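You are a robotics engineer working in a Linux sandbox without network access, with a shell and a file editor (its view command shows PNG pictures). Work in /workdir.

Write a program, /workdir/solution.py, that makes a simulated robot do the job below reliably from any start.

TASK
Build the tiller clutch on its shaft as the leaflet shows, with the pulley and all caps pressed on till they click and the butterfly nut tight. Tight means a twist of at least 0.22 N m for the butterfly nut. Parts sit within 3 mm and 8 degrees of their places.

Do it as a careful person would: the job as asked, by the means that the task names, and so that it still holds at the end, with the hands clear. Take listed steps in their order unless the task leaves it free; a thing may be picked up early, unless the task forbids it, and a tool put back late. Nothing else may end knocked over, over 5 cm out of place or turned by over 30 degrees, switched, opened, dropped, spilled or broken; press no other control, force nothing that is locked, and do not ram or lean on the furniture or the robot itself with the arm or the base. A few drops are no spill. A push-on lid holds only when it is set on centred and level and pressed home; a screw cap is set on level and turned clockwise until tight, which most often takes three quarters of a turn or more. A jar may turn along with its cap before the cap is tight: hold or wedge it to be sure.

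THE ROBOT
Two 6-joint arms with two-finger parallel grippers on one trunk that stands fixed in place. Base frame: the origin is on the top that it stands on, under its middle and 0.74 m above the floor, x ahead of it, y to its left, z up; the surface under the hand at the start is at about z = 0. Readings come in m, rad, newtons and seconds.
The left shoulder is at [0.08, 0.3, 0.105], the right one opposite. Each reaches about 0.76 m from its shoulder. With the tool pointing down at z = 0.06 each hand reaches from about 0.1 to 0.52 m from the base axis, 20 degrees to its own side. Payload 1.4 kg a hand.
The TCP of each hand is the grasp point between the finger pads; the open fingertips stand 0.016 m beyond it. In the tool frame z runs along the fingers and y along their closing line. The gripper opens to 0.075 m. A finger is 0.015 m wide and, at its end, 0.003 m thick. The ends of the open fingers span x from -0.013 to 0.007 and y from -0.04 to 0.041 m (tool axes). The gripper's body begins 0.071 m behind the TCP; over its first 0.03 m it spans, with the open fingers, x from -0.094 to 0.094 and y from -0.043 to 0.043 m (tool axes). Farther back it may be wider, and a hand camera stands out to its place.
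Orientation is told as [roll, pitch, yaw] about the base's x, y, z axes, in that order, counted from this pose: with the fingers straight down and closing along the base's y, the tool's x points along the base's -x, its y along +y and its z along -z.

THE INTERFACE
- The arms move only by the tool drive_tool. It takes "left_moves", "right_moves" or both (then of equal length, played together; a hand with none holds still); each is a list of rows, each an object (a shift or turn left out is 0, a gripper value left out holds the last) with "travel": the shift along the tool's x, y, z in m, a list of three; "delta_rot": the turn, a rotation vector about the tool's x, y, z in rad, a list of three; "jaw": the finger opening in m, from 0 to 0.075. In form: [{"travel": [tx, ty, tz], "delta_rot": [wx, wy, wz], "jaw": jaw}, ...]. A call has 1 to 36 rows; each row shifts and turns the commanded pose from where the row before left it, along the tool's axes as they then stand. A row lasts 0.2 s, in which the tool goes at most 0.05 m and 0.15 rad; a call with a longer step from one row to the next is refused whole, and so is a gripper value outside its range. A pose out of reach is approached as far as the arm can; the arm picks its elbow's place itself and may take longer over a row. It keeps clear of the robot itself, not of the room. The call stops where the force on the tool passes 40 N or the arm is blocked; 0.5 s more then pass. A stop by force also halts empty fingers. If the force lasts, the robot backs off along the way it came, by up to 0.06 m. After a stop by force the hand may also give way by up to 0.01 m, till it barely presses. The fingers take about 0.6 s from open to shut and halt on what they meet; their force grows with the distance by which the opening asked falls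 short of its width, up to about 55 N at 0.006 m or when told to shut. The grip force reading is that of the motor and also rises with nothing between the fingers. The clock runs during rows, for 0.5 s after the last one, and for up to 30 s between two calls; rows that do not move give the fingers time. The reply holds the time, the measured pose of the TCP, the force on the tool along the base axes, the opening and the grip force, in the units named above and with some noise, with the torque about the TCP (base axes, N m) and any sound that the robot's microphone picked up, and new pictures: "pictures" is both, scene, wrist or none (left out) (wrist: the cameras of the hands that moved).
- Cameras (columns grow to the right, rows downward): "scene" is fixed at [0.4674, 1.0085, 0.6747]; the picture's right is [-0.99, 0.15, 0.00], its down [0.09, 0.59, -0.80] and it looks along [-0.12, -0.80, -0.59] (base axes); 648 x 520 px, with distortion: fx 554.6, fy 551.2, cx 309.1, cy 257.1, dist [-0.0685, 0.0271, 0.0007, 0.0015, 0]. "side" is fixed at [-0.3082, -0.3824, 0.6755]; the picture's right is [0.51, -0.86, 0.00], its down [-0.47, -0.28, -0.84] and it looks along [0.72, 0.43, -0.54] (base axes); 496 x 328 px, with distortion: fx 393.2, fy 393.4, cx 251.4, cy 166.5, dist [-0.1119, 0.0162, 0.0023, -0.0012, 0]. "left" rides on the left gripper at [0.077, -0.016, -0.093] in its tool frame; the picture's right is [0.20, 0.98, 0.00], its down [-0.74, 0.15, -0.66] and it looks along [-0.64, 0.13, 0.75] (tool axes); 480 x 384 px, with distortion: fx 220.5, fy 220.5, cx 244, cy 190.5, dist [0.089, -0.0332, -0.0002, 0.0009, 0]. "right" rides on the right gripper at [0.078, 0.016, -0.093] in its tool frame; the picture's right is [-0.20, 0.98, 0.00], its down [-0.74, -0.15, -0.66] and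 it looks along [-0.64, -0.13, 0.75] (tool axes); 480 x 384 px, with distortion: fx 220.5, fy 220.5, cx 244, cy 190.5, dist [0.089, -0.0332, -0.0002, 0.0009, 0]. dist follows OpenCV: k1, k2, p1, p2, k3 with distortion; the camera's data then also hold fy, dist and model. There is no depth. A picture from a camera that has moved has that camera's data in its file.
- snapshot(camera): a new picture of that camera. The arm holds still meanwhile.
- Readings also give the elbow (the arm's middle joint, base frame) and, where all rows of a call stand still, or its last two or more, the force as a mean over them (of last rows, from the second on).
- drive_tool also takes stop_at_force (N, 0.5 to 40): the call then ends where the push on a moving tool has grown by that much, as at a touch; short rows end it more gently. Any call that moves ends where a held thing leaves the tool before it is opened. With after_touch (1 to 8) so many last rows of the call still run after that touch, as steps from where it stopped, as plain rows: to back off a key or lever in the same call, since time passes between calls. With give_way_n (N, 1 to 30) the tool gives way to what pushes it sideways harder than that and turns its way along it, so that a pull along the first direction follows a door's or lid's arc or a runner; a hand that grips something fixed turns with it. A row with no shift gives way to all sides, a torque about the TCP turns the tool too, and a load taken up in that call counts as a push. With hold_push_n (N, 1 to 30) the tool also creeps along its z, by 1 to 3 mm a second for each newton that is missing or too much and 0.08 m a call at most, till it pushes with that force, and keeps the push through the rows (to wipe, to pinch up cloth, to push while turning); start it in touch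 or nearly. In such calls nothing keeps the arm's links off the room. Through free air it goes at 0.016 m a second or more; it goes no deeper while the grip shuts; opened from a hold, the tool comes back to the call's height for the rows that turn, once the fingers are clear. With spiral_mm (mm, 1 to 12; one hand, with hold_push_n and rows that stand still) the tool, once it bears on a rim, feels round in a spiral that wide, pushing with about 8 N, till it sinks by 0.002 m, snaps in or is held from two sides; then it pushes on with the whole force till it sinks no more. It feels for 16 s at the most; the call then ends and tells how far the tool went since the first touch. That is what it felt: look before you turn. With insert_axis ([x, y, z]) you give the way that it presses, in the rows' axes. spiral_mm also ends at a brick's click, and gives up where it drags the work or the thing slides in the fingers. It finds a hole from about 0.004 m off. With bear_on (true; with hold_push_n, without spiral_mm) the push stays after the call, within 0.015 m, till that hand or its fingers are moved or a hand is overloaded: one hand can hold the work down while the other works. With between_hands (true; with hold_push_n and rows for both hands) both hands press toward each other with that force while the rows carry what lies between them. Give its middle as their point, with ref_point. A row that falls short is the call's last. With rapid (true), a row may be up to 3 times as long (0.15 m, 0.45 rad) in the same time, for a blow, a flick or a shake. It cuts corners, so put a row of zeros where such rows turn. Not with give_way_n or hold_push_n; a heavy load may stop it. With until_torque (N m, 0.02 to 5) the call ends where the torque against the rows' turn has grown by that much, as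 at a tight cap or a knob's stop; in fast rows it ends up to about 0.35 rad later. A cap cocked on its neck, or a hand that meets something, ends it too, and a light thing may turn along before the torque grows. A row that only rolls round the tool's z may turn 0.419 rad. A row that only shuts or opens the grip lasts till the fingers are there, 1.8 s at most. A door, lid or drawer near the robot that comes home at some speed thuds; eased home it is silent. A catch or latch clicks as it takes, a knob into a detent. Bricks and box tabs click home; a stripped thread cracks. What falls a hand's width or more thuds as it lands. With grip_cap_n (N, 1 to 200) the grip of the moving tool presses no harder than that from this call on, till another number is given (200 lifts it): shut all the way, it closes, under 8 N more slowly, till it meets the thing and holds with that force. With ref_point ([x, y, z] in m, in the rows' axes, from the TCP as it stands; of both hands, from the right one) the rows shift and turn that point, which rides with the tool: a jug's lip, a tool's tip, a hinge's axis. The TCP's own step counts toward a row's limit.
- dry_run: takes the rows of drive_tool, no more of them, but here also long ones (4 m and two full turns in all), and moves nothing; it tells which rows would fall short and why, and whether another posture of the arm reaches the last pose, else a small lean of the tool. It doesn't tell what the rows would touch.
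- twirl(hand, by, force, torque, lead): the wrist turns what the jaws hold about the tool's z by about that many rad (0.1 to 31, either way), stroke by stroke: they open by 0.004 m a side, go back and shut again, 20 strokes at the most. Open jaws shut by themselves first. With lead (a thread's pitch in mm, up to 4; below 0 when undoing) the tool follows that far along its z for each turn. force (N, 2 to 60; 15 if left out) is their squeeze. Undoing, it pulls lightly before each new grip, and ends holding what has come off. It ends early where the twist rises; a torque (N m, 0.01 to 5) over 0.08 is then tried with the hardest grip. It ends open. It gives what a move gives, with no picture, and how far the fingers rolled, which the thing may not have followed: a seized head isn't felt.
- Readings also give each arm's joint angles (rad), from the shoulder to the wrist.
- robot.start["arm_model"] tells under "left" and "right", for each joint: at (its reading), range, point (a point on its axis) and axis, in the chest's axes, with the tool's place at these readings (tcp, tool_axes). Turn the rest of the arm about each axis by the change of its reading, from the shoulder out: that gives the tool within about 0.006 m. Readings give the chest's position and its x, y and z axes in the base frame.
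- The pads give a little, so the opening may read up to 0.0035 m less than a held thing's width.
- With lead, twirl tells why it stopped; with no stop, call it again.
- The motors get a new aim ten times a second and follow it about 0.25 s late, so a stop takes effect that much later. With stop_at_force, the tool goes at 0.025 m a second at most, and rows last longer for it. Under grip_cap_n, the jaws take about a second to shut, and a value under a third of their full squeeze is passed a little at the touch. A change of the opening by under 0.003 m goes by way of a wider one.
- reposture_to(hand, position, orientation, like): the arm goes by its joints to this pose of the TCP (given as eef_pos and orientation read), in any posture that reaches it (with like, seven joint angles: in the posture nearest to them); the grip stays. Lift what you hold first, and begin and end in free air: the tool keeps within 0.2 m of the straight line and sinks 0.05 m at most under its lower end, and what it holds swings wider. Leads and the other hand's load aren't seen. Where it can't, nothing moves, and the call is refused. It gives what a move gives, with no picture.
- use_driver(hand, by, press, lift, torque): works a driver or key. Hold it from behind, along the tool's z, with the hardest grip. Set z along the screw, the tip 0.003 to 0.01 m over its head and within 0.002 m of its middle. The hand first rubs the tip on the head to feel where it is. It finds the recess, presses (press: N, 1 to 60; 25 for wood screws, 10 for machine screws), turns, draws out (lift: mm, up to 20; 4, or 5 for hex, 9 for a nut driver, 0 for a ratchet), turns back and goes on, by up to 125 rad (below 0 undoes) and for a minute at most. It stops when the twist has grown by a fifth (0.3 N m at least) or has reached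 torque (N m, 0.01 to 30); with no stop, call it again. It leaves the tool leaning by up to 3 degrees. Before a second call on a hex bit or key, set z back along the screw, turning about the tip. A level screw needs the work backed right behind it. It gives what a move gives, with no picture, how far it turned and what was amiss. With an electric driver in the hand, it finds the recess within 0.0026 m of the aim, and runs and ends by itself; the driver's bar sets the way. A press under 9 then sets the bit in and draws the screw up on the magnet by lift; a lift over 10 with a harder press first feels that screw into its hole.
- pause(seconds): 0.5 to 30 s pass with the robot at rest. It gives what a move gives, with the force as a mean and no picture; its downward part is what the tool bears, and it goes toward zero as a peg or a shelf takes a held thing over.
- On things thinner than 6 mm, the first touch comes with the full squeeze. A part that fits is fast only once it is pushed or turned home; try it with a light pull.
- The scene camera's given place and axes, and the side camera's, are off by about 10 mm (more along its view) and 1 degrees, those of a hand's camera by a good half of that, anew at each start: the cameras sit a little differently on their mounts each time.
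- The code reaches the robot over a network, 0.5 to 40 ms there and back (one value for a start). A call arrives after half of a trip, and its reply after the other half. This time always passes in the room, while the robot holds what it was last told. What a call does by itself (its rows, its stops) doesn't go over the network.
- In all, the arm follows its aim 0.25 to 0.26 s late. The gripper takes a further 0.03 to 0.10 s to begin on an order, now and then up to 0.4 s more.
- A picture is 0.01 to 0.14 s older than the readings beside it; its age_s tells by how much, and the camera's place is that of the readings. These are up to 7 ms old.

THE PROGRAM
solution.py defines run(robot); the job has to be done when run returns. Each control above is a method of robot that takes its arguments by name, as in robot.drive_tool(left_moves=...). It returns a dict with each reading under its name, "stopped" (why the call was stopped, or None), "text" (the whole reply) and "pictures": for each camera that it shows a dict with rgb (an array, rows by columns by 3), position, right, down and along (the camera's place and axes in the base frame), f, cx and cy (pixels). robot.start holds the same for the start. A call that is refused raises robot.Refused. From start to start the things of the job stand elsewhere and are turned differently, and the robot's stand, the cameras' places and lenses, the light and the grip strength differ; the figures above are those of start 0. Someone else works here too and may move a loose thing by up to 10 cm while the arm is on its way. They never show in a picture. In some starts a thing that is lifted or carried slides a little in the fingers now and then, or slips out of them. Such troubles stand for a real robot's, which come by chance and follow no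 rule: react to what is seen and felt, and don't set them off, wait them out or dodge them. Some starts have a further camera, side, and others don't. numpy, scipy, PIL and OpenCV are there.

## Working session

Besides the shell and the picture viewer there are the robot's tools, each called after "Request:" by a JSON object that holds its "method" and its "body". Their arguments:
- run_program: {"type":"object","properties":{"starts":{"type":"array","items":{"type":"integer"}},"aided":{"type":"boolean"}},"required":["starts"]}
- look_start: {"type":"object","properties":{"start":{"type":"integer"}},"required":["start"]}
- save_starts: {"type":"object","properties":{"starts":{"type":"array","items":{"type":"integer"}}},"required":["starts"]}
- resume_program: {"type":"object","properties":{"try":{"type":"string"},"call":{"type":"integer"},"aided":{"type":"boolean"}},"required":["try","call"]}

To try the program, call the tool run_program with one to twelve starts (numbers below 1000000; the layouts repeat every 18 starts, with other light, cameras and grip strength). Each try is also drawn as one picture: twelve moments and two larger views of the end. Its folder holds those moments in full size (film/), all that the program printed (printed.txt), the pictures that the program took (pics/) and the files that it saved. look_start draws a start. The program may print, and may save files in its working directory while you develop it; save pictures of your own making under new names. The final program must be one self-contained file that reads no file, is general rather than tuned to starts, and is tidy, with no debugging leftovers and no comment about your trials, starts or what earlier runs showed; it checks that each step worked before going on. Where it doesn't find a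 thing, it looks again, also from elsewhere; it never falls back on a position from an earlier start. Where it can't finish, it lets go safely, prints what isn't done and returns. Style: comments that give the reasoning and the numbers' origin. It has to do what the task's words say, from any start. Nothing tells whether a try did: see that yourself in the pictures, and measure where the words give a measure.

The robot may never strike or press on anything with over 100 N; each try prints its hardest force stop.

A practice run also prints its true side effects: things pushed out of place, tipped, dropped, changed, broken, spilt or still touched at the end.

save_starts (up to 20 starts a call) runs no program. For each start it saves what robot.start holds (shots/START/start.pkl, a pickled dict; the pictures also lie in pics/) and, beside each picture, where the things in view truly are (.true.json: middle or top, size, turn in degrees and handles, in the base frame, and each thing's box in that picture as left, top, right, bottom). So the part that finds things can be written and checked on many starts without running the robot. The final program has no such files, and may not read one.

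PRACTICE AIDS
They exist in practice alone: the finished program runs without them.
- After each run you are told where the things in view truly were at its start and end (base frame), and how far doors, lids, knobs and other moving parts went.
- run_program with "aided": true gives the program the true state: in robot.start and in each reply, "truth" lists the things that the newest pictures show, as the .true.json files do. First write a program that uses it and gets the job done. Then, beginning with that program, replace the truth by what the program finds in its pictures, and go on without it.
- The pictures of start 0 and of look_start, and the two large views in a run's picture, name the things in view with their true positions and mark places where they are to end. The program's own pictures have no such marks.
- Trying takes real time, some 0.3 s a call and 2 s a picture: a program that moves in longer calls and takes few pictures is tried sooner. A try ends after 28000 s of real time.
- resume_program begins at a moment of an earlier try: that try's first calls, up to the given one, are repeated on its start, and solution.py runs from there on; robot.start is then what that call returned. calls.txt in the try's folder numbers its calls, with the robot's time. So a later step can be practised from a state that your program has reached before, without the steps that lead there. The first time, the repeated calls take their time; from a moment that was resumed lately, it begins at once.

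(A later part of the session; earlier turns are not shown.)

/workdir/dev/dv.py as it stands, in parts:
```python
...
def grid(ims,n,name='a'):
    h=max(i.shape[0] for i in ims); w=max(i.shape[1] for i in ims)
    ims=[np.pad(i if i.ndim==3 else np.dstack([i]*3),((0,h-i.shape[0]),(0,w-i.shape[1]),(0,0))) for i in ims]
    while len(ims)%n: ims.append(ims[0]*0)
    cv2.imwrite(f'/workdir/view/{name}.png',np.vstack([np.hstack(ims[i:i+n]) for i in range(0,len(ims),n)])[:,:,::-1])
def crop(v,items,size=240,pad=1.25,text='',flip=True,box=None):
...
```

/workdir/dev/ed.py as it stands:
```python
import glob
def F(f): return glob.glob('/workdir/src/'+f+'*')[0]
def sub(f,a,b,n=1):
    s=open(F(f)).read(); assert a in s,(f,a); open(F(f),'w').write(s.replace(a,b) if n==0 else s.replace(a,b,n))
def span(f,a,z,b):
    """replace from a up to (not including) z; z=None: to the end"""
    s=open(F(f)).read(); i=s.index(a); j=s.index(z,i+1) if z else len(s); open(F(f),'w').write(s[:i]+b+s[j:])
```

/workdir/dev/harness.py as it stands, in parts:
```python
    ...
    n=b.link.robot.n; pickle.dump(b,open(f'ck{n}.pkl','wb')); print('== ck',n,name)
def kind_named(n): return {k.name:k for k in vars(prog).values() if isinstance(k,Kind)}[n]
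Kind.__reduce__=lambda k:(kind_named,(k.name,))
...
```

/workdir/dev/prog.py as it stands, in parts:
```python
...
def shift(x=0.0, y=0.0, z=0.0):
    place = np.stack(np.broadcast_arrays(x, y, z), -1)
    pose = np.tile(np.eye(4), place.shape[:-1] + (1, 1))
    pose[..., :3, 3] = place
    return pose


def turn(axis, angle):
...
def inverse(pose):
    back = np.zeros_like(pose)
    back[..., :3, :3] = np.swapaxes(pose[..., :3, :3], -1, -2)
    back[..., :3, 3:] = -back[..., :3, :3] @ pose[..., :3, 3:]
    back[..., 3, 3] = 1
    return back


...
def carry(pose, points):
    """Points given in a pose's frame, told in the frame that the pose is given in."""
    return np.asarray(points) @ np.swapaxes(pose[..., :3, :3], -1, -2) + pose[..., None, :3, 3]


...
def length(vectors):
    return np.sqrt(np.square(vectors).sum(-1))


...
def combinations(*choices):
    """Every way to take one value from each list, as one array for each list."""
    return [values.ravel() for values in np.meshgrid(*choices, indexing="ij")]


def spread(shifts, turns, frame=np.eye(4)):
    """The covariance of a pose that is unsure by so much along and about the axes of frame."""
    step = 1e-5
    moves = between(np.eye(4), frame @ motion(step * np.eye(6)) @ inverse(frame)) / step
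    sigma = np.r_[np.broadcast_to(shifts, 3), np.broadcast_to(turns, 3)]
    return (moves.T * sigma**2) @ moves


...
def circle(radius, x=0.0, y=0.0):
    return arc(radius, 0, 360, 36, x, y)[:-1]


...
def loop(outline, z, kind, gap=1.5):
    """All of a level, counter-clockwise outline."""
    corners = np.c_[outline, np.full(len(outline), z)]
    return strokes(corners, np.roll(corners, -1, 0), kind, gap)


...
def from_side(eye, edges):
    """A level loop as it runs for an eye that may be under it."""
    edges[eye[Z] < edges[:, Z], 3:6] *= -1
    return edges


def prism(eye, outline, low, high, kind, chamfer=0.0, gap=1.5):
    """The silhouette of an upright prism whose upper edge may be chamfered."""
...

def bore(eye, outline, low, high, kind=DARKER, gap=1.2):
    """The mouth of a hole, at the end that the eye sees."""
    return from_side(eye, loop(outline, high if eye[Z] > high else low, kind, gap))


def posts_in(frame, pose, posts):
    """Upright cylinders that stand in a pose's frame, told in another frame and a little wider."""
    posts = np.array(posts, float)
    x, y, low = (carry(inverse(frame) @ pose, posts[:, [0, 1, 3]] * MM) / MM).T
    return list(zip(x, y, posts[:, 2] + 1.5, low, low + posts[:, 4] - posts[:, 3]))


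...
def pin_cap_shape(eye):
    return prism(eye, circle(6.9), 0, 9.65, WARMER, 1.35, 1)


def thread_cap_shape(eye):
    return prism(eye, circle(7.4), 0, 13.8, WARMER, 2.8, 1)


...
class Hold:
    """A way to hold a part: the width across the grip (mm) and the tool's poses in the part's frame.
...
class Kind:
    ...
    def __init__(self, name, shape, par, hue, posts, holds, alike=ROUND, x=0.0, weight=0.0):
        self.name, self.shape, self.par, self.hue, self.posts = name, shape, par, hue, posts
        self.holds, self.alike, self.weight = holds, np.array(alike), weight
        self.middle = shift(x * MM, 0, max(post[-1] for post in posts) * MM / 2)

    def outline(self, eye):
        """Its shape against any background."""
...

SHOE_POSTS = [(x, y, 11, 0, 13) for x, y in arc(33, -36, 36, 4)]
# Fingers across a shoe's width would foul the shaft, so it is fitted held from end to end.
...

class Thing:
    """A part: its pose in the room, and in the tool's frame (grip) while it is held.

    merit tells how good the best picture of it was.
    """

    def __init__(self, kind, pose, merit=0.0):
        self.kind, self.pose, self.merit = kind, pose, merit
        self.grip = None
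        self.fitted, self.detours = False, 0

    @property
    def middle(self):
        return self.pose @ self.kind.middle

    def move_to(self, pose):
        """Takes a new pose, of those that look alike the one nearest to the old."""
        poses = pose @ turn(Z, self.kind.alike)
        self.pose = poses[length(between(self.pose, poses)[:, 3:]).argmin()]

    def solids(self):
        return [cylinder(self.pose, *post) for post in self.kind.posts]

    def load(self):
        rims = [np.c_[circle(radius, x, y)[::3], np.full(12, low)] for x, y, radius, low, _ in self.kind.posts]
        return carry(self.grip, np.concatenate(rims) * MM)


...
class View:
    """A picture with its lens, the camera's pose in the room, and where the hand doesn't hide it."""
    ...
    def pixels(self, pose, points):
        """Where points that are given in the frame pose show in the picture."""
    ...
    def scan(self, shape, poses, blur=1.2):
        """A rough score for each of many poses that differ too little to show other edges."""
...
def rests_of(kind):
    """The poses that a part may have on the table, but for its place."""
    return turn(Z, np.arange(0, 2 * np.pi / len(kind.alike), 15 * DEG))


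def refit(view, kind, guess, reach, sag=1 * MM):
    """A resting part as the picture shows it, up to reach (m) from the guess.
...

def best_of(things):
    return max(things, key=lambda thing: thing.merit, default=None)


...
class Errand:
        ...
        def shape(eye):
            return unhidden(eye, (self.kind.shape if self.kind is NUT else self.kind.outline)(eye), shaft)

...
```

Request:
{"method": "run_program", "body": {"starts": [1,2,3,7,10,13], "aided": true}}

```text
start 1: the program ran to its end; ended at 475 s after 240 calls; force stops 0; side effects: clutch shoe on the floor; picture: runs/044_start1/film.png
truly, at the start (base frame, m): clutch shoe middle [0.375, 0.142, 0.007], turned -49.0 degrees; clutch shoe middle [0.138, -0.01, 0.007], turned 151.0 degrees; clutch shoe middle [0.089, -0.118, 0.007], turned 13.0 degrees; thrust washer middle [0.147, 0.075, 0.023], turned 0.0 degrees; bearing sleeve middle [0.742, 0.019, 0.014], turned 156.0 degrees; clutch drum middle [0.572, -0.158, 0.025], turned 153.0 degrees; top washer middle [0.203, 0.076, 0.023], turned 0.0 degrees; pin cap middle [0.521, 0.125, 0.005], turned -118.0 degrees; pin cap middle [0.079, 0.1, 0.005], turned -161.0 degrees; pin cap middle [0.226, 0.02, 0.005], turned -106.0 degrees; belt pulley middle [0.455, -0.099, 0.009], turned 109.0 degrees; butterfly nut middle [0.333, -0.113, 0.011], turned -77.0 degrees; thread cap middle [0.635, 0.156, 0.007], turned 98.0 degrees; clutch leaflet middle [0.386, 0.331, 0.133], turned -6.0 degrees; washer peg board middle [0.175, 0.076, 0.014], turned 0.0 degrees
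truly, at the end (base frame, m): clutch shoe middle [-0.114, -0.846, -0.725], turned -103.0 degrees; clutch shoe middle [0.169, 0.025, 0.015], turned 57.0 degrees; clutch shoe middle [0.08, -0.057, 0.007], turned 9.0 degrees; thrust washer middle [0.195, 0.123, 0.002], turned -16.0 degrees; bearing sleeve middle [0.742, 0.019, 0.014], turned 156.0 degrees; clutch drum middle [0.399, -0.129, 0.028], turned -123.0 degrees; top washer middle [0.202, 0.082, 0.024], turned 1.0 degrees; pin cap middle [0.459, 0.083, 0.005], turned 68.0 degrees; pin cap middle [0.091, 0.106, 0.005], turned -163.0 degrees; pin cap middle [0.434, 0.007, 0.05], turned -161.0 degrees; belt pulley middle [0.464, -0.093, 0.009], turned 109.0 degrees; butterfly nut middle [0.323, -0.119, 0.011], turned 48.0 degrees; thread cap middle [0.397, 0.023, 0.054], turned -49.0 degrees; washer peg board middle [0.175, 0.076, 0.014], turned 0.0 degrees; clutch leaflet middle [0.386, 0.331, 0.133], turned -6.0 degrees

start 2: the program ran to its end; ended at 495 s after 265 calls; force stops 0; side effects: none; picture: runs/044_start2/film.png
truly, at the start (base frame, m): clutch shoe middle [0.231, -0.186, 0.007], turned -136.0 degrees; clutch shoe middle [0.095, -0.044, 0.007], turned 162.0 degrees; clutch shoe middle [0.269, -0.006, 0.007], turned 125.0 degrees; thrust washer middle [0.328, 0.064, 0.023], turned -52.0 degrees; bearing sleeve middle [0.416, -0.021, 0.014], turned 75.0 degrees; clutch drum middle [0.59, -0.27, 0.025], turned 120.0 degrees; top washer middle [0.363, 0.02, 0.023], turned -52.0 degrees; pin cap middle [0.356, -0.284, 0.005], turned 175.0 degrees; pin cap middle [0.515, -0.201, 0.005], turned -161.0 degrees; pin cap middle [0.228, -0.06, 0.005], turned -6.0 degrees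; belt pulley middle [0.469, -0.361, 0.009], turned 134.0 degrees; butterfly nut middle [0.334, -0.061, 0.011], turned 19.0 degrees; thread cap middle [0.658, -0.391, 0.007], turned 101.0 degrees; washer peg board middle [0.345, 0.042, 0.014], turned -52.0 degrees; clutch leaflet middle [0.586, 0.035, 0.133], turned -49.0 degrees
truly, at the end (base frame, m): clutch shoe middle [0.25, -0.307, 0.007], turned 45.0 degrees; clutch shoe middle [0.236, -0.054, 0.007], turned 22.0 degrees; clutch shoe middle [0.33, -0.058, 0.007], turned -73.0 degrees; thrust washer middle [0.401, -0.001, 0.008], turned -67.0 degrees; bearing sleeve middle [0.534, -0.092, 0.01], turned -144.0 degrees; clutch drum middle [0.557, -0.27, 0.025], turned 121.0 degrees; top washer middle [0.38, 0.018, 0.019], turned -62.0 degrees; pin cap middle [0.196, -0.316, 0.005], turned 151.0 degrees; pin cap middle [0.511, -0.2, 0.005], turned -161.0 degrees; pin cap middle [0.221, -0.065, 0.005], turned -1.0 degrees; belt pulley middle [0.473, -0.351, 0.009], turned 135.0 degrees; butterfly nut middle [0.347, -0.081, 0.011], turned 45.0 degrees; thread cap middle [0.651, -0.384, 0.007], turned 101.0 degrees; clutch leaflet middle [0.586, 0.035, 0.133], turned -49.0 degrees

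start 3: the program ran to its end; ended at 508 s after 280 calls; force stops 0; side effects: clutch pulley was dropped, not set down; clutch shoe was dropped, not set down; clutch shoe was dropped, not set down; picture: runs/044_start3/film.png
truly, at the start (base frame, m): clutch shoe middle [0.101, -0.014, 0.007], turned -163.0 degrees; clutch shoe middle [0.405, 0.096, 0.007], turned -41.0 degrees; clutch shoe middle [0.517, -0.245, 0.007], turned 20.0 degrees; thrust washer middle [0.463, 0.01, 0.023], turned -87.0 degrees; bearing sleeve middle [0.167, -0.031, 0.014], turned -104.0 degrees; clutch drum middle [0.325, -0.364, 0.025], turned 142.0 degrees; top washer middle [0.466, -0.046, 0.023], turned -87.0 degrees; pin cap middle [0.209, 0.03, 0.005], turned -73.0 degrees; pin cap middle [0.442, -0.112, 0.005], turned 177.0 degrees; pin cap middle [0.343, -0.037, 0.005], turned 31.0 degrees; belt pulley middle [0.337, -0.59, 0.009], turned 49.0 degrees; butterfly nut middle [0.169, -0.354, 0.011], turned 168.0 degrees; thread cap middle [0.302, -0.483, 0.007], turned 125.0 degrees; washer peg board middle [0.464, -0.018, 0.014], turned -87.0 degrees; clutch leaflet middle [0.676, -0.132, 0.133], turned -88.0 degrees
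truly, at the end (base frame, m): clutch shoe middle [0.213, -0.091, 0.007], turned -77.0 degrees; clutch shoe middle [0.314, -0.052, 0.015], turned -42.0 degrees; clutch shoe middle [0.565, -0.273, 0.007], turned 35.0 degrees; thrust washer middle [0.413, -0.005, 0.002], turned 40.0 degrees; bearing sleeve middle [0.236, -0.052, 0.01], turned 152.0 degrees; clutch drum middle [0.294, -0.359, 0.028], turned 130.0 degrees; top washer middle [0.394, -0.156, 0.012], turned -110.0 degrees; pin cap middle [0.294, 0.289, 0.005], turned -94.0 degrees; pin cap middle [0.457, -0.133, 0.005], turned 34.0 degrees; pin cap middle [0.459, -0.106, 0.005], turned 91.0 degrees; belt pulley middle [0.357, -0.434, 0.009], turned 75.0 degrees; butterfly nut middle [0.169, -0.354, 0.011], turned 168.0 degrees; thread cap middle [0.379, -0.401, 0.007], turned -57.0 degrees; washer peg board middle [0.469, -0.015, 0.014], turned -88.0 degrees; clutch leaflet middle [0.677, -0.131, 0.133], turned -88.0 degrees

start 7: the program ran to its end; ended at 595 s after 314 calls; force stops 0; side effects: none; picture: runs/044_start7/film.png
truly, at the start (base frame, m): clutch shoe middle [0.185, 0.115, 0.007], turned -62.0 degrees; clutch shoe middle [0.458, -0.057, 0.007], turned -168.0 degrees; clutch shoe middle [0.219, -0.187, 0.007], turned 150.0 degrees; thrust washer middle [0.256, 0.064, 0.023], turned -32.0 degrees; bearing sleeve middle [0.597, -0.162, 0.014], turned -72.0 degrees; clutch drum middle [0.533, -0.254, 0.025], turned -44.0 degrees; top washer middle [0.303, 0.034, 0.023], turned -32.0 degrees; pin cap middle [0.26, -0.225, 0.005], turned -99.0 degrees; pin cap middle [0.175, -0.147, 0.005], turned -164.0 degrees; pin cap middle [0.413, 0.029, 0.005], turned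 -105.0 degrees; belt pulley middle [0.696, -0.284, 0.009], turned 58.0 degrees; butterfly nut middle [0.32, -0.329, 0.011], turned 63.0 degrees; thread cap middle [0.535, -0.394, 0.007], turned 176.0 degrees; washer peg board middle [0.279, 0.049, 0.014], turned -32.0 degrees; clutch leaflet middle [0.62, 0.026, 0.133], turned -47.0 degrees
truly, at the end (base frame, m): clutch shoe middle [0.181, 0.117, 0.007], turned -55.0 degrees; clutch shoe middle [0.526, -0.151, 0.007], turned -65.0 degrees; clutch shoe middle [0.238, -0.185, 0.007], turned 152.0 degrees; thrust washer middle [0.377, -0.065, 0.007], turned -66.0 degrees; bearing sleeve middle [0.527, -0.073, 0.01], turned 156.0 degrees; clutch drum middle [0.412, -0.417, 0.025], turned 170.0 degrees; top washer middle [0.351, 0.016, 0.002], turned -45.0 degrees; pin cap middle [0.462, -0.256, 0.005], turned -31.0 degrees; pin cap middle [0.372, -0.139, 0.05], turned -129.0 degrees; pin cap middle [0.519, -0.02, 0.007], turned 89.0 degrees; belt pulley middle [0.394, -0.171, 0.054], turned 68.0 degrees; butterfly nut middle [0.386, -0.238, 0.021], turned 40.0 degrees; thread cap middle [0.441, -0.211, 0.017], turned -165.0 degrees; clutch leaflet middle [0.62, 0.026, 0.133], turned -47.0 degrees; washer peg board middle [0.279, 0.049, 0.014], turned -32.0 degrees

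start 10: the program ran to its end; ended at 588 s after 330 calls; force stops 0; side effects: none; picture: runs/044_start10/film.png
truly, at the start (base frame, m): clutch shoe middle [0.225, 0.02, 0.007], turned -59.0 degrees; clutch shoe middle [0.545, 0.079, 0.007], turned 150.0 degrees; clutch shoe middle [0.475, -0.134, 0.007], turned 13.0 degrees; thrust washer middle [0.448, 0.007, 0.023], turned -93.0 degrees; bearing sleeve middle [0.164, -0.256, 0.014], turned 19.0 degrees; clutch drum middle [0.338, -0.374, 0.025], turned 65.0 degrees; top washer middle [0.445, -0.049, 0.023], turned -93.0 degrees; pin cap middle [0.353, -0.089, 0.005], turned -59.0 degrees; pin cap middle [0.535, -0.155, 0.005], turned 80.0 degrees; pin cap middle [0.502, -0.042, 0.005], turned -17.0 degrees; belt pulley middle [0.19, -0.414, 0.009], turned 74.0 degrees; butterfly nut middle [0.492, -0.307, 0.011], turned 156.0 degrees; clutch leaflet middle [0.668, -0.197, 0.133], turned -92.0 degrees; washer peg board middle [0.446, -0.021, 0.014], turned -93.0 degrees
truly, at the end (base frame, m): clutch shoe middle [0.209, -0.343, 0.015], turned 94.0 degrees; clutch shoe middle [0.496, -0.003, 0.013], turned 133.0 degrees; clutch shoe middle [0.452, -0.111, 0.007], turned 1.0 degrees; thrust washer middle [0.397, -0.148, 0.013], turned -77.0 degrees; bearing sleeve middle [0.241, -0.237, 0.01], turned -70.0 degrees; clutch drum middle [0.37, -0.34, 0.025], turned 73.0 degrees; top washer middle [0.444, -0.05, 0.023], turned -94.0 degrees; pin cap middle [0.356, -0.102, 0.005], turned -59.0 degrees; pin cap middle [0.539, -0.158, 0.005], turned 96.0 degrees; pin cap middle [0.398, -0.07, 0.005], turned 72.0 degrees; belt pulley middle [0.318, -0.315, 0.026], turned 132.0 degrees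; butterfly nut middle [0.426, -0.085, 0.01], turned 79.0 degrees; thread cap middle [0.526, -0.261, 0.008], turned -43.0 degrees; clutch leaflet middle [0.668, -0.197, 0.133], turned -92.0 degrees; washer peg board middle [0.446, -0.021, 0.014], turned -93.0 degrees

start 13: the program ran to its end; ended at 539 s after 305 calls; force stops 0; side effects: none; picture: runs/044_start13/film.png
truly, at the start (base frame, m): clutch shoe middle [0.21, 0.163, 0.007], turned 176.0 degrees; clutch shoe middle [0.26, 0.31, 0.007], turned -154.0 degrees; clutch shoe middle [0.255, 0.509, 0.007], turned -75.0 degrees; thrust washer middle [0.466, 0.291, 0.023], turned -64.0 degrees; bearing sleeve middle [0.552, -0.075, 0.014], turned 18.0 degrees; clutch drum middle [0.148, 0.047, 0.025], turned 122.0 degrees; top washer middle [0.49, 0.241, 0.023], turned -64.0 degrees; pin cap middle [0.549, 0.461, 0.005], turned 150.0 degrees; pin cap middle [0.439, 0.044, 0.005], turned 47.0 degrees; pin cap middle [0.372, 0.552, 0.005], turned 108.0 degrees; belt pulley middle [0.293, -0.013, 0.009], turned 66.0 degrees; butterfly nut middle [0.478, 0.094, 0.011], turned 99.0 degrees; thread cap middle [0.294, -0.151, 0.007], turned -9.0 degrees
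truly, at the end (base frame, m): clutch shoe middle [0.256, 0.196, 0.007], turned -128.0 degrees; clutch shoe middle [0.317, 0.114, 0.012], turned -72.0 degrees; clutch shoe middle [0.333, 0.37, 0.015], turned 167.0 degrees; thrust washer middle [0.433, 0.24, 0.008], turned -88.0 degrees; bearing sleeve middle [0.381, 0.321, 0.01], turned -14.0 degrees; clutch drum middle [0.2, 0.027, 0.025], turned 133.0 degrees; top washer middle [0.483, 0.242, 0.024], turned -75.0 degrees; pin cap middle [0.606, 0.435, 0.005], turned 148.0 degrees; pin cap middle [0.372, 0.553, 0.005], turned 108.0 degrees; belt pulley middle [0.355, 0.198, 0.054], turned 148.0 degrees; butterfly nut middle [0.46, 0.114, 0.011], turned 102.0 degrees; thread cap middle [0.314, -0.174, 0.007], turned 67.0 degrees; washer peg board middle [0.477, 0.266, 0.014], turned -65.0 degrees
```

```bash
cd /workdir/runs && cat 044_*/trace.txt | grep from | sed 's/array//; s/  */ /g; s/[][(),]//g' | awk '{k=$1" "$2; n=NF; if($n=="None") a[k]=a[k]" none"; else a[k]=a[k]" "$(n-5)">z"$(n-2)"t"$(n-1)"d"int(sqrt($(n-4)^2+$(n-3)^2))"b"$n}END{for(k in a)print k":"a[k]}'; grep -h '!' 044_*/trace.txt | grep -v search | head
```

```text
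thread cap: 167>z54t125d14b19 163>z8t90d175b184 108>z7t180d122b377 112>z7t0d88b336 165>z7t180d112b202 168>z17t0d64b62
thrust washer: 148>z2t0d76b234 160>z13t6d72b69 167>z8t24d66b90 160>z8t23d98b172 169>z7t160d80b110
shoe from: 123>z-725t90d986b992 116>z15t90d57b229 107>z7t180d115b134 147>z15t90d172b202 102>z13t15d131b244 138>z7t0d28b97 161>z15t90d84b171 108>z12t155d70b94 140>z7t180d57b129 110>z7t180d173b194 169>z7t0d46b195 110>z7t0d202b224 420>z15t90d144b153 263>z7t0d87b178 165>z7t0d180b137 81>z7t0d309b359
pulley from: 180>z26t46d58b120 163>z54t0d7b3 132>z9t0d82b197 191>z9t0d108b234 164>z54t0d14b4
butterfly nut: 168>z10t86d139b137 157>z11t0d66b138 176>z21t0d54b64
top washer: 140>z23t0d31b176 139>z24t52d24b137 163>z12t180d62b60 174>z2t0d74b194
pin cap: 99>z5t0d93b323 106>z50t0d18b37 107>z5t180d91b100 103>z5t0d71b98 102>z5t180d95b192 145>z5t0d59b138 74>z5t0d73b353 92>z5t0d73b177 123>z5t0d308b242 113>z5t0d395b493 105>z5t180d90b123 114>z5t0d75b108 105>z50t0d11b40 109>z7t90d179b200
drum from: 208>z28t144d139b137 213>z25t0d93b141 183>z25t0d118b231 199>z25t0d79b193 201>z28t144d172b170 222>z25t0d222b244
bearing sleeve: 171>z10t90d118b117 179>z10t90d120b124 177>z10t90d165b165 175>z10t90d190b189 176>z10t90d174b169
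```

```bash
cd /workdir/dev && cat > t52.py <<'E'
from plan_test import *
def drops(pat='04[4-9]'):
    for f in sorted(glob.glob(f'/workdir/runs/{pat}_*/drops.pkl')):
        for n,t,pic,pose,clear,base in pickle.load(open(f,'rb')):
            v=View(pic,pose); v.clear=np.unpackbits(clear).reshape(v.clear.shape); yield kind_named(n),t,v,base
if __name__=='__main__':
    ims=[]
    for i,(k,t,v,base) in enumerate(drops()):
        if t['tilt']<5 and t['centre'][2]<k.middle[2,3]+.003 and 'washer' not in k.name and (k is not PIN_CAP or i%4): continue
        r={'shoe':.04,'drum':.06,'pulley':.04}.get(k.name,.022 if 'cap' not in k.name else .014)
        c=v.pixels(np.eye(4),np.array([t['centre']])-[.003,0,0])[0]; s=r/carry(inverse(v.pose),[t['centre']])[0,2]*v.focal[0]*1.1
        ims.append((k.name,crop(v,[],110,1,f"{i} t{t['tilt']}",box=np.array([c-s,c+s]))))
    grid([im for _,im in sorted(ims,key=lambda x:x[0])],14)
E
python3 t52.py
```

```text
(no output)
```

View /workdir/view/a.png

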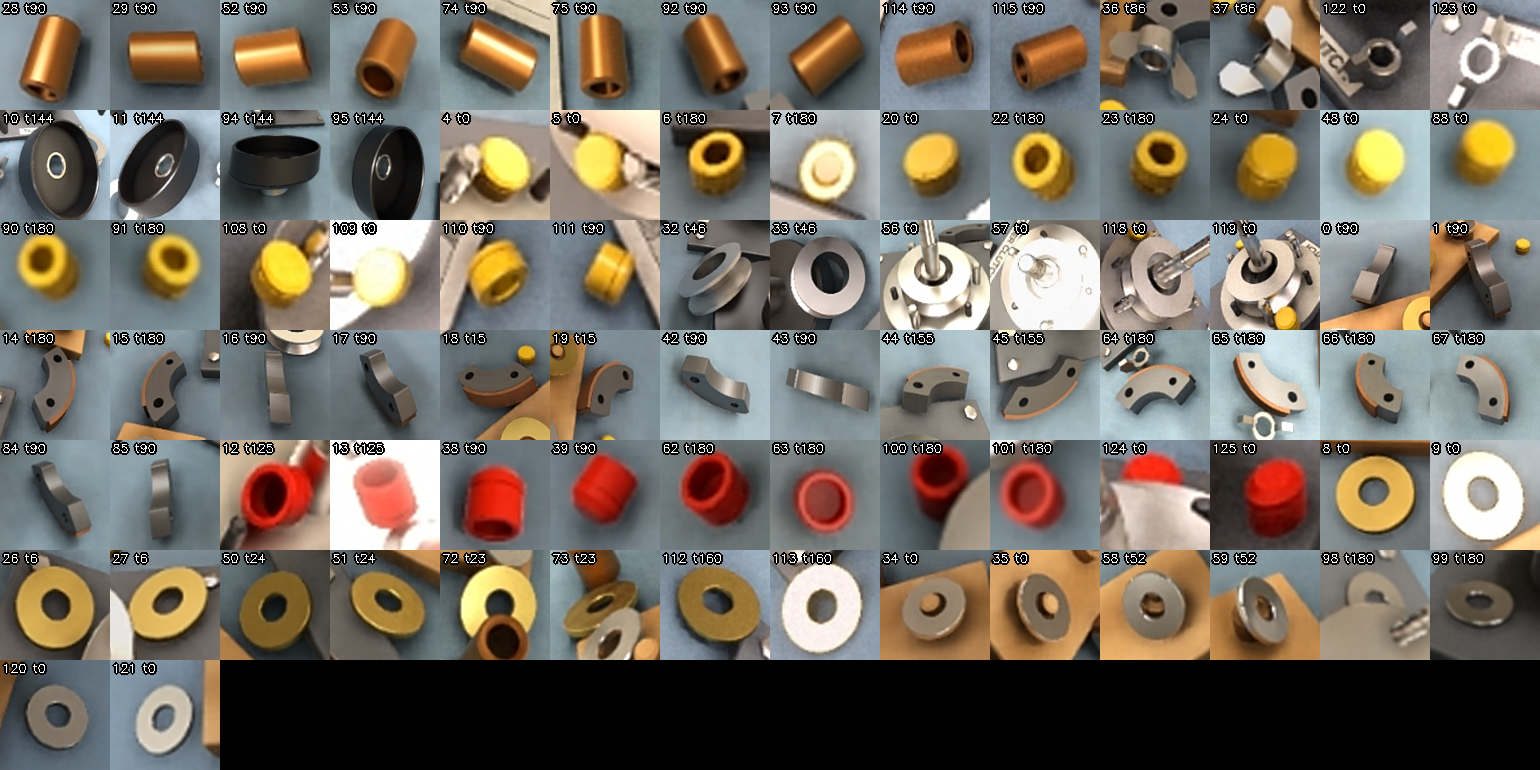

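```bash
cd /workdir/dev && python3 - <<'E'
from ed import *
span('20','def bore','def posts_in','''def bore(eye, outline, low, high, kind=DARKER, gap=1.2):
    """The mouth of a hole at the end that the eye sees, unless it is seen nearly edge on."""
    if max(low - eye[Z], eye[Z] - high) < 0.2 * length(eye):
        return np.zeros((0, 7))
    return from_side(eye, loop(outline, high if eye[Z] > high else low, kind, gap))


''')
sub('25','return prism(eye, circle(6.9), 0, 9.65, WARMER, 1.35, 1)','return np.r_[prism(eye, circle(6.9), 0, 9.65, WARMER, 1.35, 1), bore(eye, circle(3.5), 0, np.inf, gap=0.6)]')
sub('25','return prism(eye, circle(7.4), 0, 13.8, WARMER, 2.8, 1)','return np.r_[prism(eye, circle(7.4), 0, 13.8, WARMER, 2.8, 1), bore(eye, circle(5.2), 0, np.inf, gap=0.8)]')
sub('27','''        self.middle = shift(x * MM, 0, max(post[-1] for post in posts) * MM / 2)
''','''        self.middle = shift(x * MM, 0, max(post[-1] for post in posts) * MM / 2)
        self.upright, self.toward, self.turns, self.righted = self, self, 0, np.eye(4)
''')
sub('27','''SHOE_POSTS =''','''class Fallen(Kind):
    """A part that lies tipped about y by an angle (degrees) from the kind toward, with its middle so high.

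    turns: the quarter turns that it is from upright. righted: its frame in that of toward, once
    the hand has tipped it back.
    """

    def __init__(self, toward, angle, height, par, holds, alike=(0,), spin=0):
        centred = turn(Z, spin * DEG) @ inverse(toward.middle)
        self.lay = shift(z=height * MM) @ turn(Y, angle * DEG) @ centred
        sine, cosine, posts = np.sin(angle * DEG), np.cos(angle * DEG), []
        for x, y, radius, low, high in toward.posts:
            x, y, z = carry(self.lay, np.array([[x, y, (low + high) / 2]]) * MM)[0] / MM
            half = radius * sine + (high - low) / 2 * cosine
            posts.append((x, y, np.hypot(radius, (high - low) / 2 * sine), max(z - half, 0), z + half))
        super().__init__(toward.name, self.tipped_shape, par, toward.hue, posts, holds, alike, weight=toward.weight)
        self.middle = shift(z=height * MM)
        self.upright, self.toward, self.turns = toward.upright, toward, toward.turns + angle // 90
        # Close over the table the hand can tip through 75 degrees; the part falls the rest of the way.
        tip, lift = (1.3, 1.5 * MM) if self.turns else (angle * DEG, 0)
        self.righted = shift(z=lift) @ inverse(centred) @ turn(Y, -tip) @ inverse(self.middle)

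    def tipped_shape(self, eye):
        edges = self.toward.shape(carry(inverse(self.lay), eye[None] * MM)[0] / MM)
        return np.c_[carry(self.lay, edges[:, :3] * MM) / MM, edges[:, 3:6] @ self.lay[:3, :3].T, edges[:, 6]]


SHOE_POSTS =''')
sub('27','''

class Thing:''','''
EITHER_WAY = (0, 180)
SHOE_ON_BACK = Fallen(SHOE, 90, 18.6, 0.7, [Hold(64.8, 14.5, EITHER_WAY)])
PIN_CAP_ON_SIDE = Fallen(PIN_CAP, 90, 6.9, 0.8, [Hold(14, 3, EITHER_WAY)])
THREAD_CAP_ON_SIDE = Fallen(THREAD_CAP, 90, 7.4, 0.8, [Hold(15, 3, EITHER_WAY)])
FALLEN = [
    SHOE_ON_BACK,
    PIN_CAP_ON_SIDE,
    THREAD_CAP_ON_SIDE,
    Fallen(SHOE_ON_BACK, 90, 6.5, 0.73, [Hold(64.8, 3, EITHER_WAY), Hold(20.5, 3, (-90, 90), -8)]),
    Fallen(PIN_CAP_ON_SIDE, 90, 4.7, 0.72, [Hold(14, 1.5, EITHER_WAY)], ROUND),
    Fallen(THREAD_CAP_ON_SIDE, 90, 6.8, 0.72, [Hold(15, 3, EITHER_WAY)], ROUND),
    Fallen(SLEEVE, 90, 9.8, 0.72, [Hold(20, 5, EITHER_WAY)]),
    Fallen(NUT, 90, 9, 0.66, [Hold(39.3, 4.5, EITHER_WAY, 3)], spin=90),
    Fallen(THRUST_WASHER, 0, 1.5, 0.8, [Hold(33.5, -1)], ROUND),
    Fallen(TOP_WASHER, 0, 1.5, 0.75, [Hold(27, -1)], ROUND),
    # Washers also come to lean on the edge of the base's plate or of the board, both 10 mm high.
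    Fallen(THRUST_WASHER, 23, 8, 0.8, [Hold(33.5, 4, EITHER_WAY)]),
    Fallen(TOP_WASHER, 28, 7.7, 0.75, [Hold(27, 4, EITHER_WAY)]),
]


class Thing:''')
sub('55','''def best_of''','''def comb(view, kind, places):
    """The best matches of a part at any of some places, which are tried patch by patch."""
    tiles = np.unique(places[:, :2] // 0.08, axis=0, return_inverse=True)[1].ravel()
    guesses = []
    for tile in np.unique(tiles):
        for rest in rests_of(kind) @ shift(-kind.middle[X, 3]):
            poses = shift(*places[tiles == tile].T) @ rest
            scores = view.scan(kind.shape, poses, 1.6)
            guesses.append((scores.max(), poses[scores.argmax()]))
    return [refit(view, kind, pose, 4 * MM) for _, pose in sorted(guesses, key=lambda guess: -guess[0])[:8]]


def best_of''')
E
cat > t53.py <<'E'
from t52 import *
def lab(k): return 'up' if k.upright is k else f'f{k.turns}' if k.turns else 'flat' if len(k.alike)>1 else 'lean'
if __name__=='__main__':
  O={}
  for i,(k,t,v,base) in enumerate(drops()):
    if k in (DRUM,PULLEY): continue
    o=[]
    for K in [k]*('washer' not in k.name)+[f for f in FALLEN if f.upright is k]:
        z=min((0,.01,.0446),key=lambda z:abs(t['centre'][2]-z-(.002 if 'washer' in k.name and t['tilt'] in(0,6,180) else .011 if k is SHOE else .007)))
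        P=np.transpose(combinations(*[np.arange(-.015,.015,.0025)]*2,[z]))+np.r_[t['centre'][:2],0]
        b=best_of(comb(v,K,P)); o.append((b.merit,lab(K)+f' {b.merit:.2f}',b))
    m=max(o,key=lambda x:x[0]); O.setdefault(k.name,[]).append((t['tilt'],f"{i} t{t['tilt']} "+' '.join(x[1].upper() if x is m else x[1] for x in o)))
  for k,v in O.items(): print(k,'; '.join(x for _,x in sorted(v)))
E
sed -i 's/^Kind.__reduce__=.*/def fallen(i): return FALLEN[i]\nKind.__reduce__=lambda k:(kind_named,(k.name,)) if k.upright is k else (fallen,(FALLEN.index(k),))/; s/if isinstance(k,Kind)}/if type(k) is Kind}/' harness.py; time python3 t53.py
```

```text
shoe 102 t0 UP 1.02 f1 0.41 f2 0.75; 103 t0 UP 1.13 f1 0.43 f2 0.76; 104 t0 UP 0.99 f1 0.35 f2 0.65; 105 t0 UP 1.14 f1 0.39 f2 0.85; 40 t0 UP 1.09 f1 0.40 f2 0.76; 41 t0 UP 1.02 f1 0.46 f2 0.71; 68 t0 UP 1.12 f1 0.42 f2 0.85; 69 t0 UP 1.06 f1 0.42 f2 0.83; 82 t0 UP 0.98 f1 0.39 f2 0.71; 83 t0 UP 0.92 f1 0.41 f2 0.63; 86 t0 UP 1.01 f1 0.36 f2 0.77; 87 t0 UP 1.06 f1 0.38 f2 0.80; 18 t15 UP 0.56 f1 0.34 f2 0.47; 19 t15 UP 0.47 f1 0.39 f2 0.46; 0 t90 up 0.31 F1 0.46 f2 0.28; 1 t90 up 0.35 F1 0.45 f2 0.34; 16 t90 up 0.34 F1 0.54 f2 0.32; 17 t90 up 0.30 F1 0.82 f2 0.28; 42 t90 up 0.37 F1 0.88 f2 0.35; 43 t90 up 0.30 F1 0.86 f2 0.32; 84 t90 up 0.32 F1 0.40 f2 0.28; 85 t90 up 0.30 F1 0.48 f2 0.28; 44 t155 up 0.42 f1 0.34 F2 0.47; 45 t155 up 0.50 f1 0.44 F2 0.56; 14 t180 up 0.76 f1 0.44 F2 1.05; 15 t180 up 0.77 f1 0.35 F2 1.04; 64 t180 up 0.82 f1 0.57 F2 1.20; 65 t180 up 0.72 f1 0.41 F2 1.06; 66 t180 up 0.80 f1 0.39 F2 1.09; 67 t180 up 0.71 f1 0.38 F2 1.04
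pin cap 106 t0 UP 1.03 f1 1.02 f2 0.36; 107 t0 UP 0.90 f1 0.74 f2 0.29; 108 t0 UP 1.03 f1 0.97 f2 0.48; 109 t0 UP 0.87 f1 0.77 f2 0.44; 2 t0 UP 1.05 f1 1.04 f2 0.68; 20 t0 UP 0.97 f1 0.93 f2 0.39; 21 t0 UP 1.07 f1 1.05 f2 0.38; 24 t0 UP 1.04 f1 1.04 f2 0.73; 25 t0 UP 0.98 f1 0.62 f2 0.28; 3 t0 UP 0.94 f1 0.79 f2 0.27; 4 t0 up 0.90 F1 0.94 f2 0.62; 46 t0 UP 1.06 f1 1.03 f2 0.73; 47 t0 UP 1.01 f1 0.72 f2 0.69; 48 t0 UP 1.06 f1 0.96 f2 0.33; 49 t0 UP 0.93 f1 0.77 f2 0.73; 5 t0 UP 0.91 f1 0.79 f2 0.58; 70 t0 UP 0.97 f1 0.93 f2 0.36; 71 t0 UP 0.98 f1 0.95 f2 0.69; 88 t0 UP 1.02 f1 1.01 f2 0.32; 89 t0 up 1.00 F1 1.01 f2 0.33; 110 t90 up 0.71 F1 0.99 f2 0.39; 111 t90 up 0.54 F1 1.09 f2 0.48; 22 t180 up 1.05 f1 1.00 F2 1.15; 23 t180 up 0.97 f1 0.97 F2 1.09; 6 t180 up 1.00 f1 1.00 F2 1.09; 7 t180 UP 1.04 f1 0.77 f2 0.73; 90 t180 up 0.99 f1 0.99 F2 1.19; 91 t180 up 0.92 f1 0.92 F2 1.13
thrust washer 8 t0 FLAT 1.00 lean 0.60; 9 t0 FLAT 1.19 lean 1.02; 26 t6 FLAT 0.94 lean 0.60; 27 t6 FLAT 0.84 lean 0.60; 72 t23 flat 0.51 LEAN 0.92; 73 t23 flat 0.44 LEAN 0.81; 50 t24 flat 0.43 LEAN 0.89; 51 t24 flat 0.41 LEAN 0.87; 112 t160 flat 0.56 LEAN 0.94; 113 t160 flat 0.75 LEAN 1.20
thread cap 124 t0 up 0.53 F1 0.63 f2 0.41; 125 t0 up 1.03 F1 1.08 f2 0.68; 80 t0 UP 1.10 f1 1.06 f2 0.38; 81 t0 up 1.11 F1 1.11 f2 0.44; 38 t90 up 0.60 F1 1.00 f2 0.40; 39 t90 up 0.62 F1 1.04 f2 0.47; 12 t125 up 0.59 F1 0.88 f2 0.50; 13 t125 UP 0.72 f1 0.70 f2 0.47; 100 t180 up 0.77 f1 0.79 F2 0.96; 101 t180 up 1.01 f1 0.87 F2 1.02; 62 t180 UP 1.03 f1 1.01 f2 1.01; 63 t180 up 0.94 f1 0.70 F2 0.96
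bearing sleeve 114 t90 up 0.33 F1 1.13; 115 t90 up 0.28 F1 1.05; 28 t90 up 0.34 F1 0.99; 29 t90 up 0.27 F1 0.90; 52 t90 up 0.33 F1 0.96; 53 t90 up 0.41 F1 1.12; 74 t90 up 0.28 F1 0.95; 75 t90 up 0.35 F1 1.07; 92 t90 up 0.22 F1 0.98; 93 t90 up 0.28 F1 0.86
top washer 120 t0 FLAT 1.11 lean 0.56; 121 t0 FLAT 1.22 lean 0.63; 34 t0 flat 0.65 LEAN 0.70; 35 t0 FLAT 0.77 lean 0.64; 58 t52 flat 0.50 LEAN 0.84; 59 t52 flat 0.47 LEAN 0.65; 98 t180 FLAT 0.62 lean 0.43; 99 t180 FLAT 0.76 lean 0.41
butterfly nut 122 t0 UP 1.04 f1 0.50; 123 t0 up 0.62 F1 0.63; 60 t0 UP 1.04 f1 0.50; 61 t0 UP 1.09 f1 0.56; 36 t86 UP 0.46 f1 0.43; 37 t86 up 0.47 F1 0.55
real	0m27.351s
user	0m27.486s
sys	0m0.028s
```

```bash
cd /workdir/dev && cat > t54.py <<'E'
from t52 import *
ims=[]
for i,(k,t,v,base) in enumerate(drops()):
    if not(k is SHOE and t['tilt']==90 or k is NUT and t['tilt']>50): continue
    K=[f for f in FALLEN if f.upright is k][0]; P=np.transpose(combinations(*[np.arange(-.015,.015,.002)]*2,[0]))+np.r_[t['centre'][:2],0]; G=[]; h=.0439 if k is SHOE else .009
    for roll in range(-30,31,6):
        R=turn(X,roll*DEG); R=shift(z=h)@R@shift(z=-h); R=shift(y=-(R@K.middle)[1,3])@R
        for rest in turn(Z,ROUND):
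            poses=shift(*P.T)@rest@R; s=v.scan(K.shape,poses,1.6); G.append((s.max(),poses[s.argmax()]))
    F=[v.fit(K.shape,p,spread([.01,.01,.002],[.2,.02 if k is SHOE else .1,.2],K.middle),(3,2,2)) for _,p in sorted(G,key=lambda g:-g[0])[:12]]; f=max(F,key=lambda f:f.score)
    print(i,round(f.score,2),Rotation.from_matrix(f.pose[:3,:3]).as_euler('xyz')/DEG,(f.pose@K.middle)[2,3]*1000,t['centre'],t.get('size')); ims.append(crop(v,[(K.shape,f.pose)],150))
grid(ims,10)
E
python3 t54.py
```

```text
0 0.59 [-13.5    0.09 147.04] 15.83847052362944 [0.169, 0.025, 0.015] [0.029, 0.064, 0.013]
1 0.4 [-26.42  -0.19 -48.32] 12.395757405284861 [0.169, 0.025, 0.015] [0.029, 0.064, 0.013]
16 0.55 [16.89  3.26  2.85] 14.950692746746004 [0.209, -0.343, 0.015] [0.029, 0.064, 0.013]
17 0.64 [  -3.42    0.25 -176.39] 19.21807795803658 [0.209, -0.343, 0.015] [0.029, 0.064, 0.013]
36 0.36 [ 27.56  -0.16 158.45] 10.40531607084193 [0.426, -0.085, 0.01] [0.04, 0.018, 0.021]
37 0.34 [-36.01  -4.62   3.71] 10.413954273559384 [0.426, -0.085, 0.01] [0.04, 0.018, 0.021]
42 0.7 [  -5.45    0.9  -102.47] 18.080226892597604 [0.333, 0.37, 0.015] [0.029, 0.064, 0.013]
43 0.67 [24.65  1.2  77.95] 18.81975473061441 [0.333, 0.37, 0.015] [0.029, 0.064, 0.013]
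84 0.62 [   7.06    0.55 -132.24] 18.226833096835108 [0.314, -0.052, 0.015] [0.029, 0.064, 0.013]
85 0.48 [-4.5  -0.73 48.59] 19.21571365787023 [0.314, -0.052, 0.015] [0.029, 0.064, 0.013]
```

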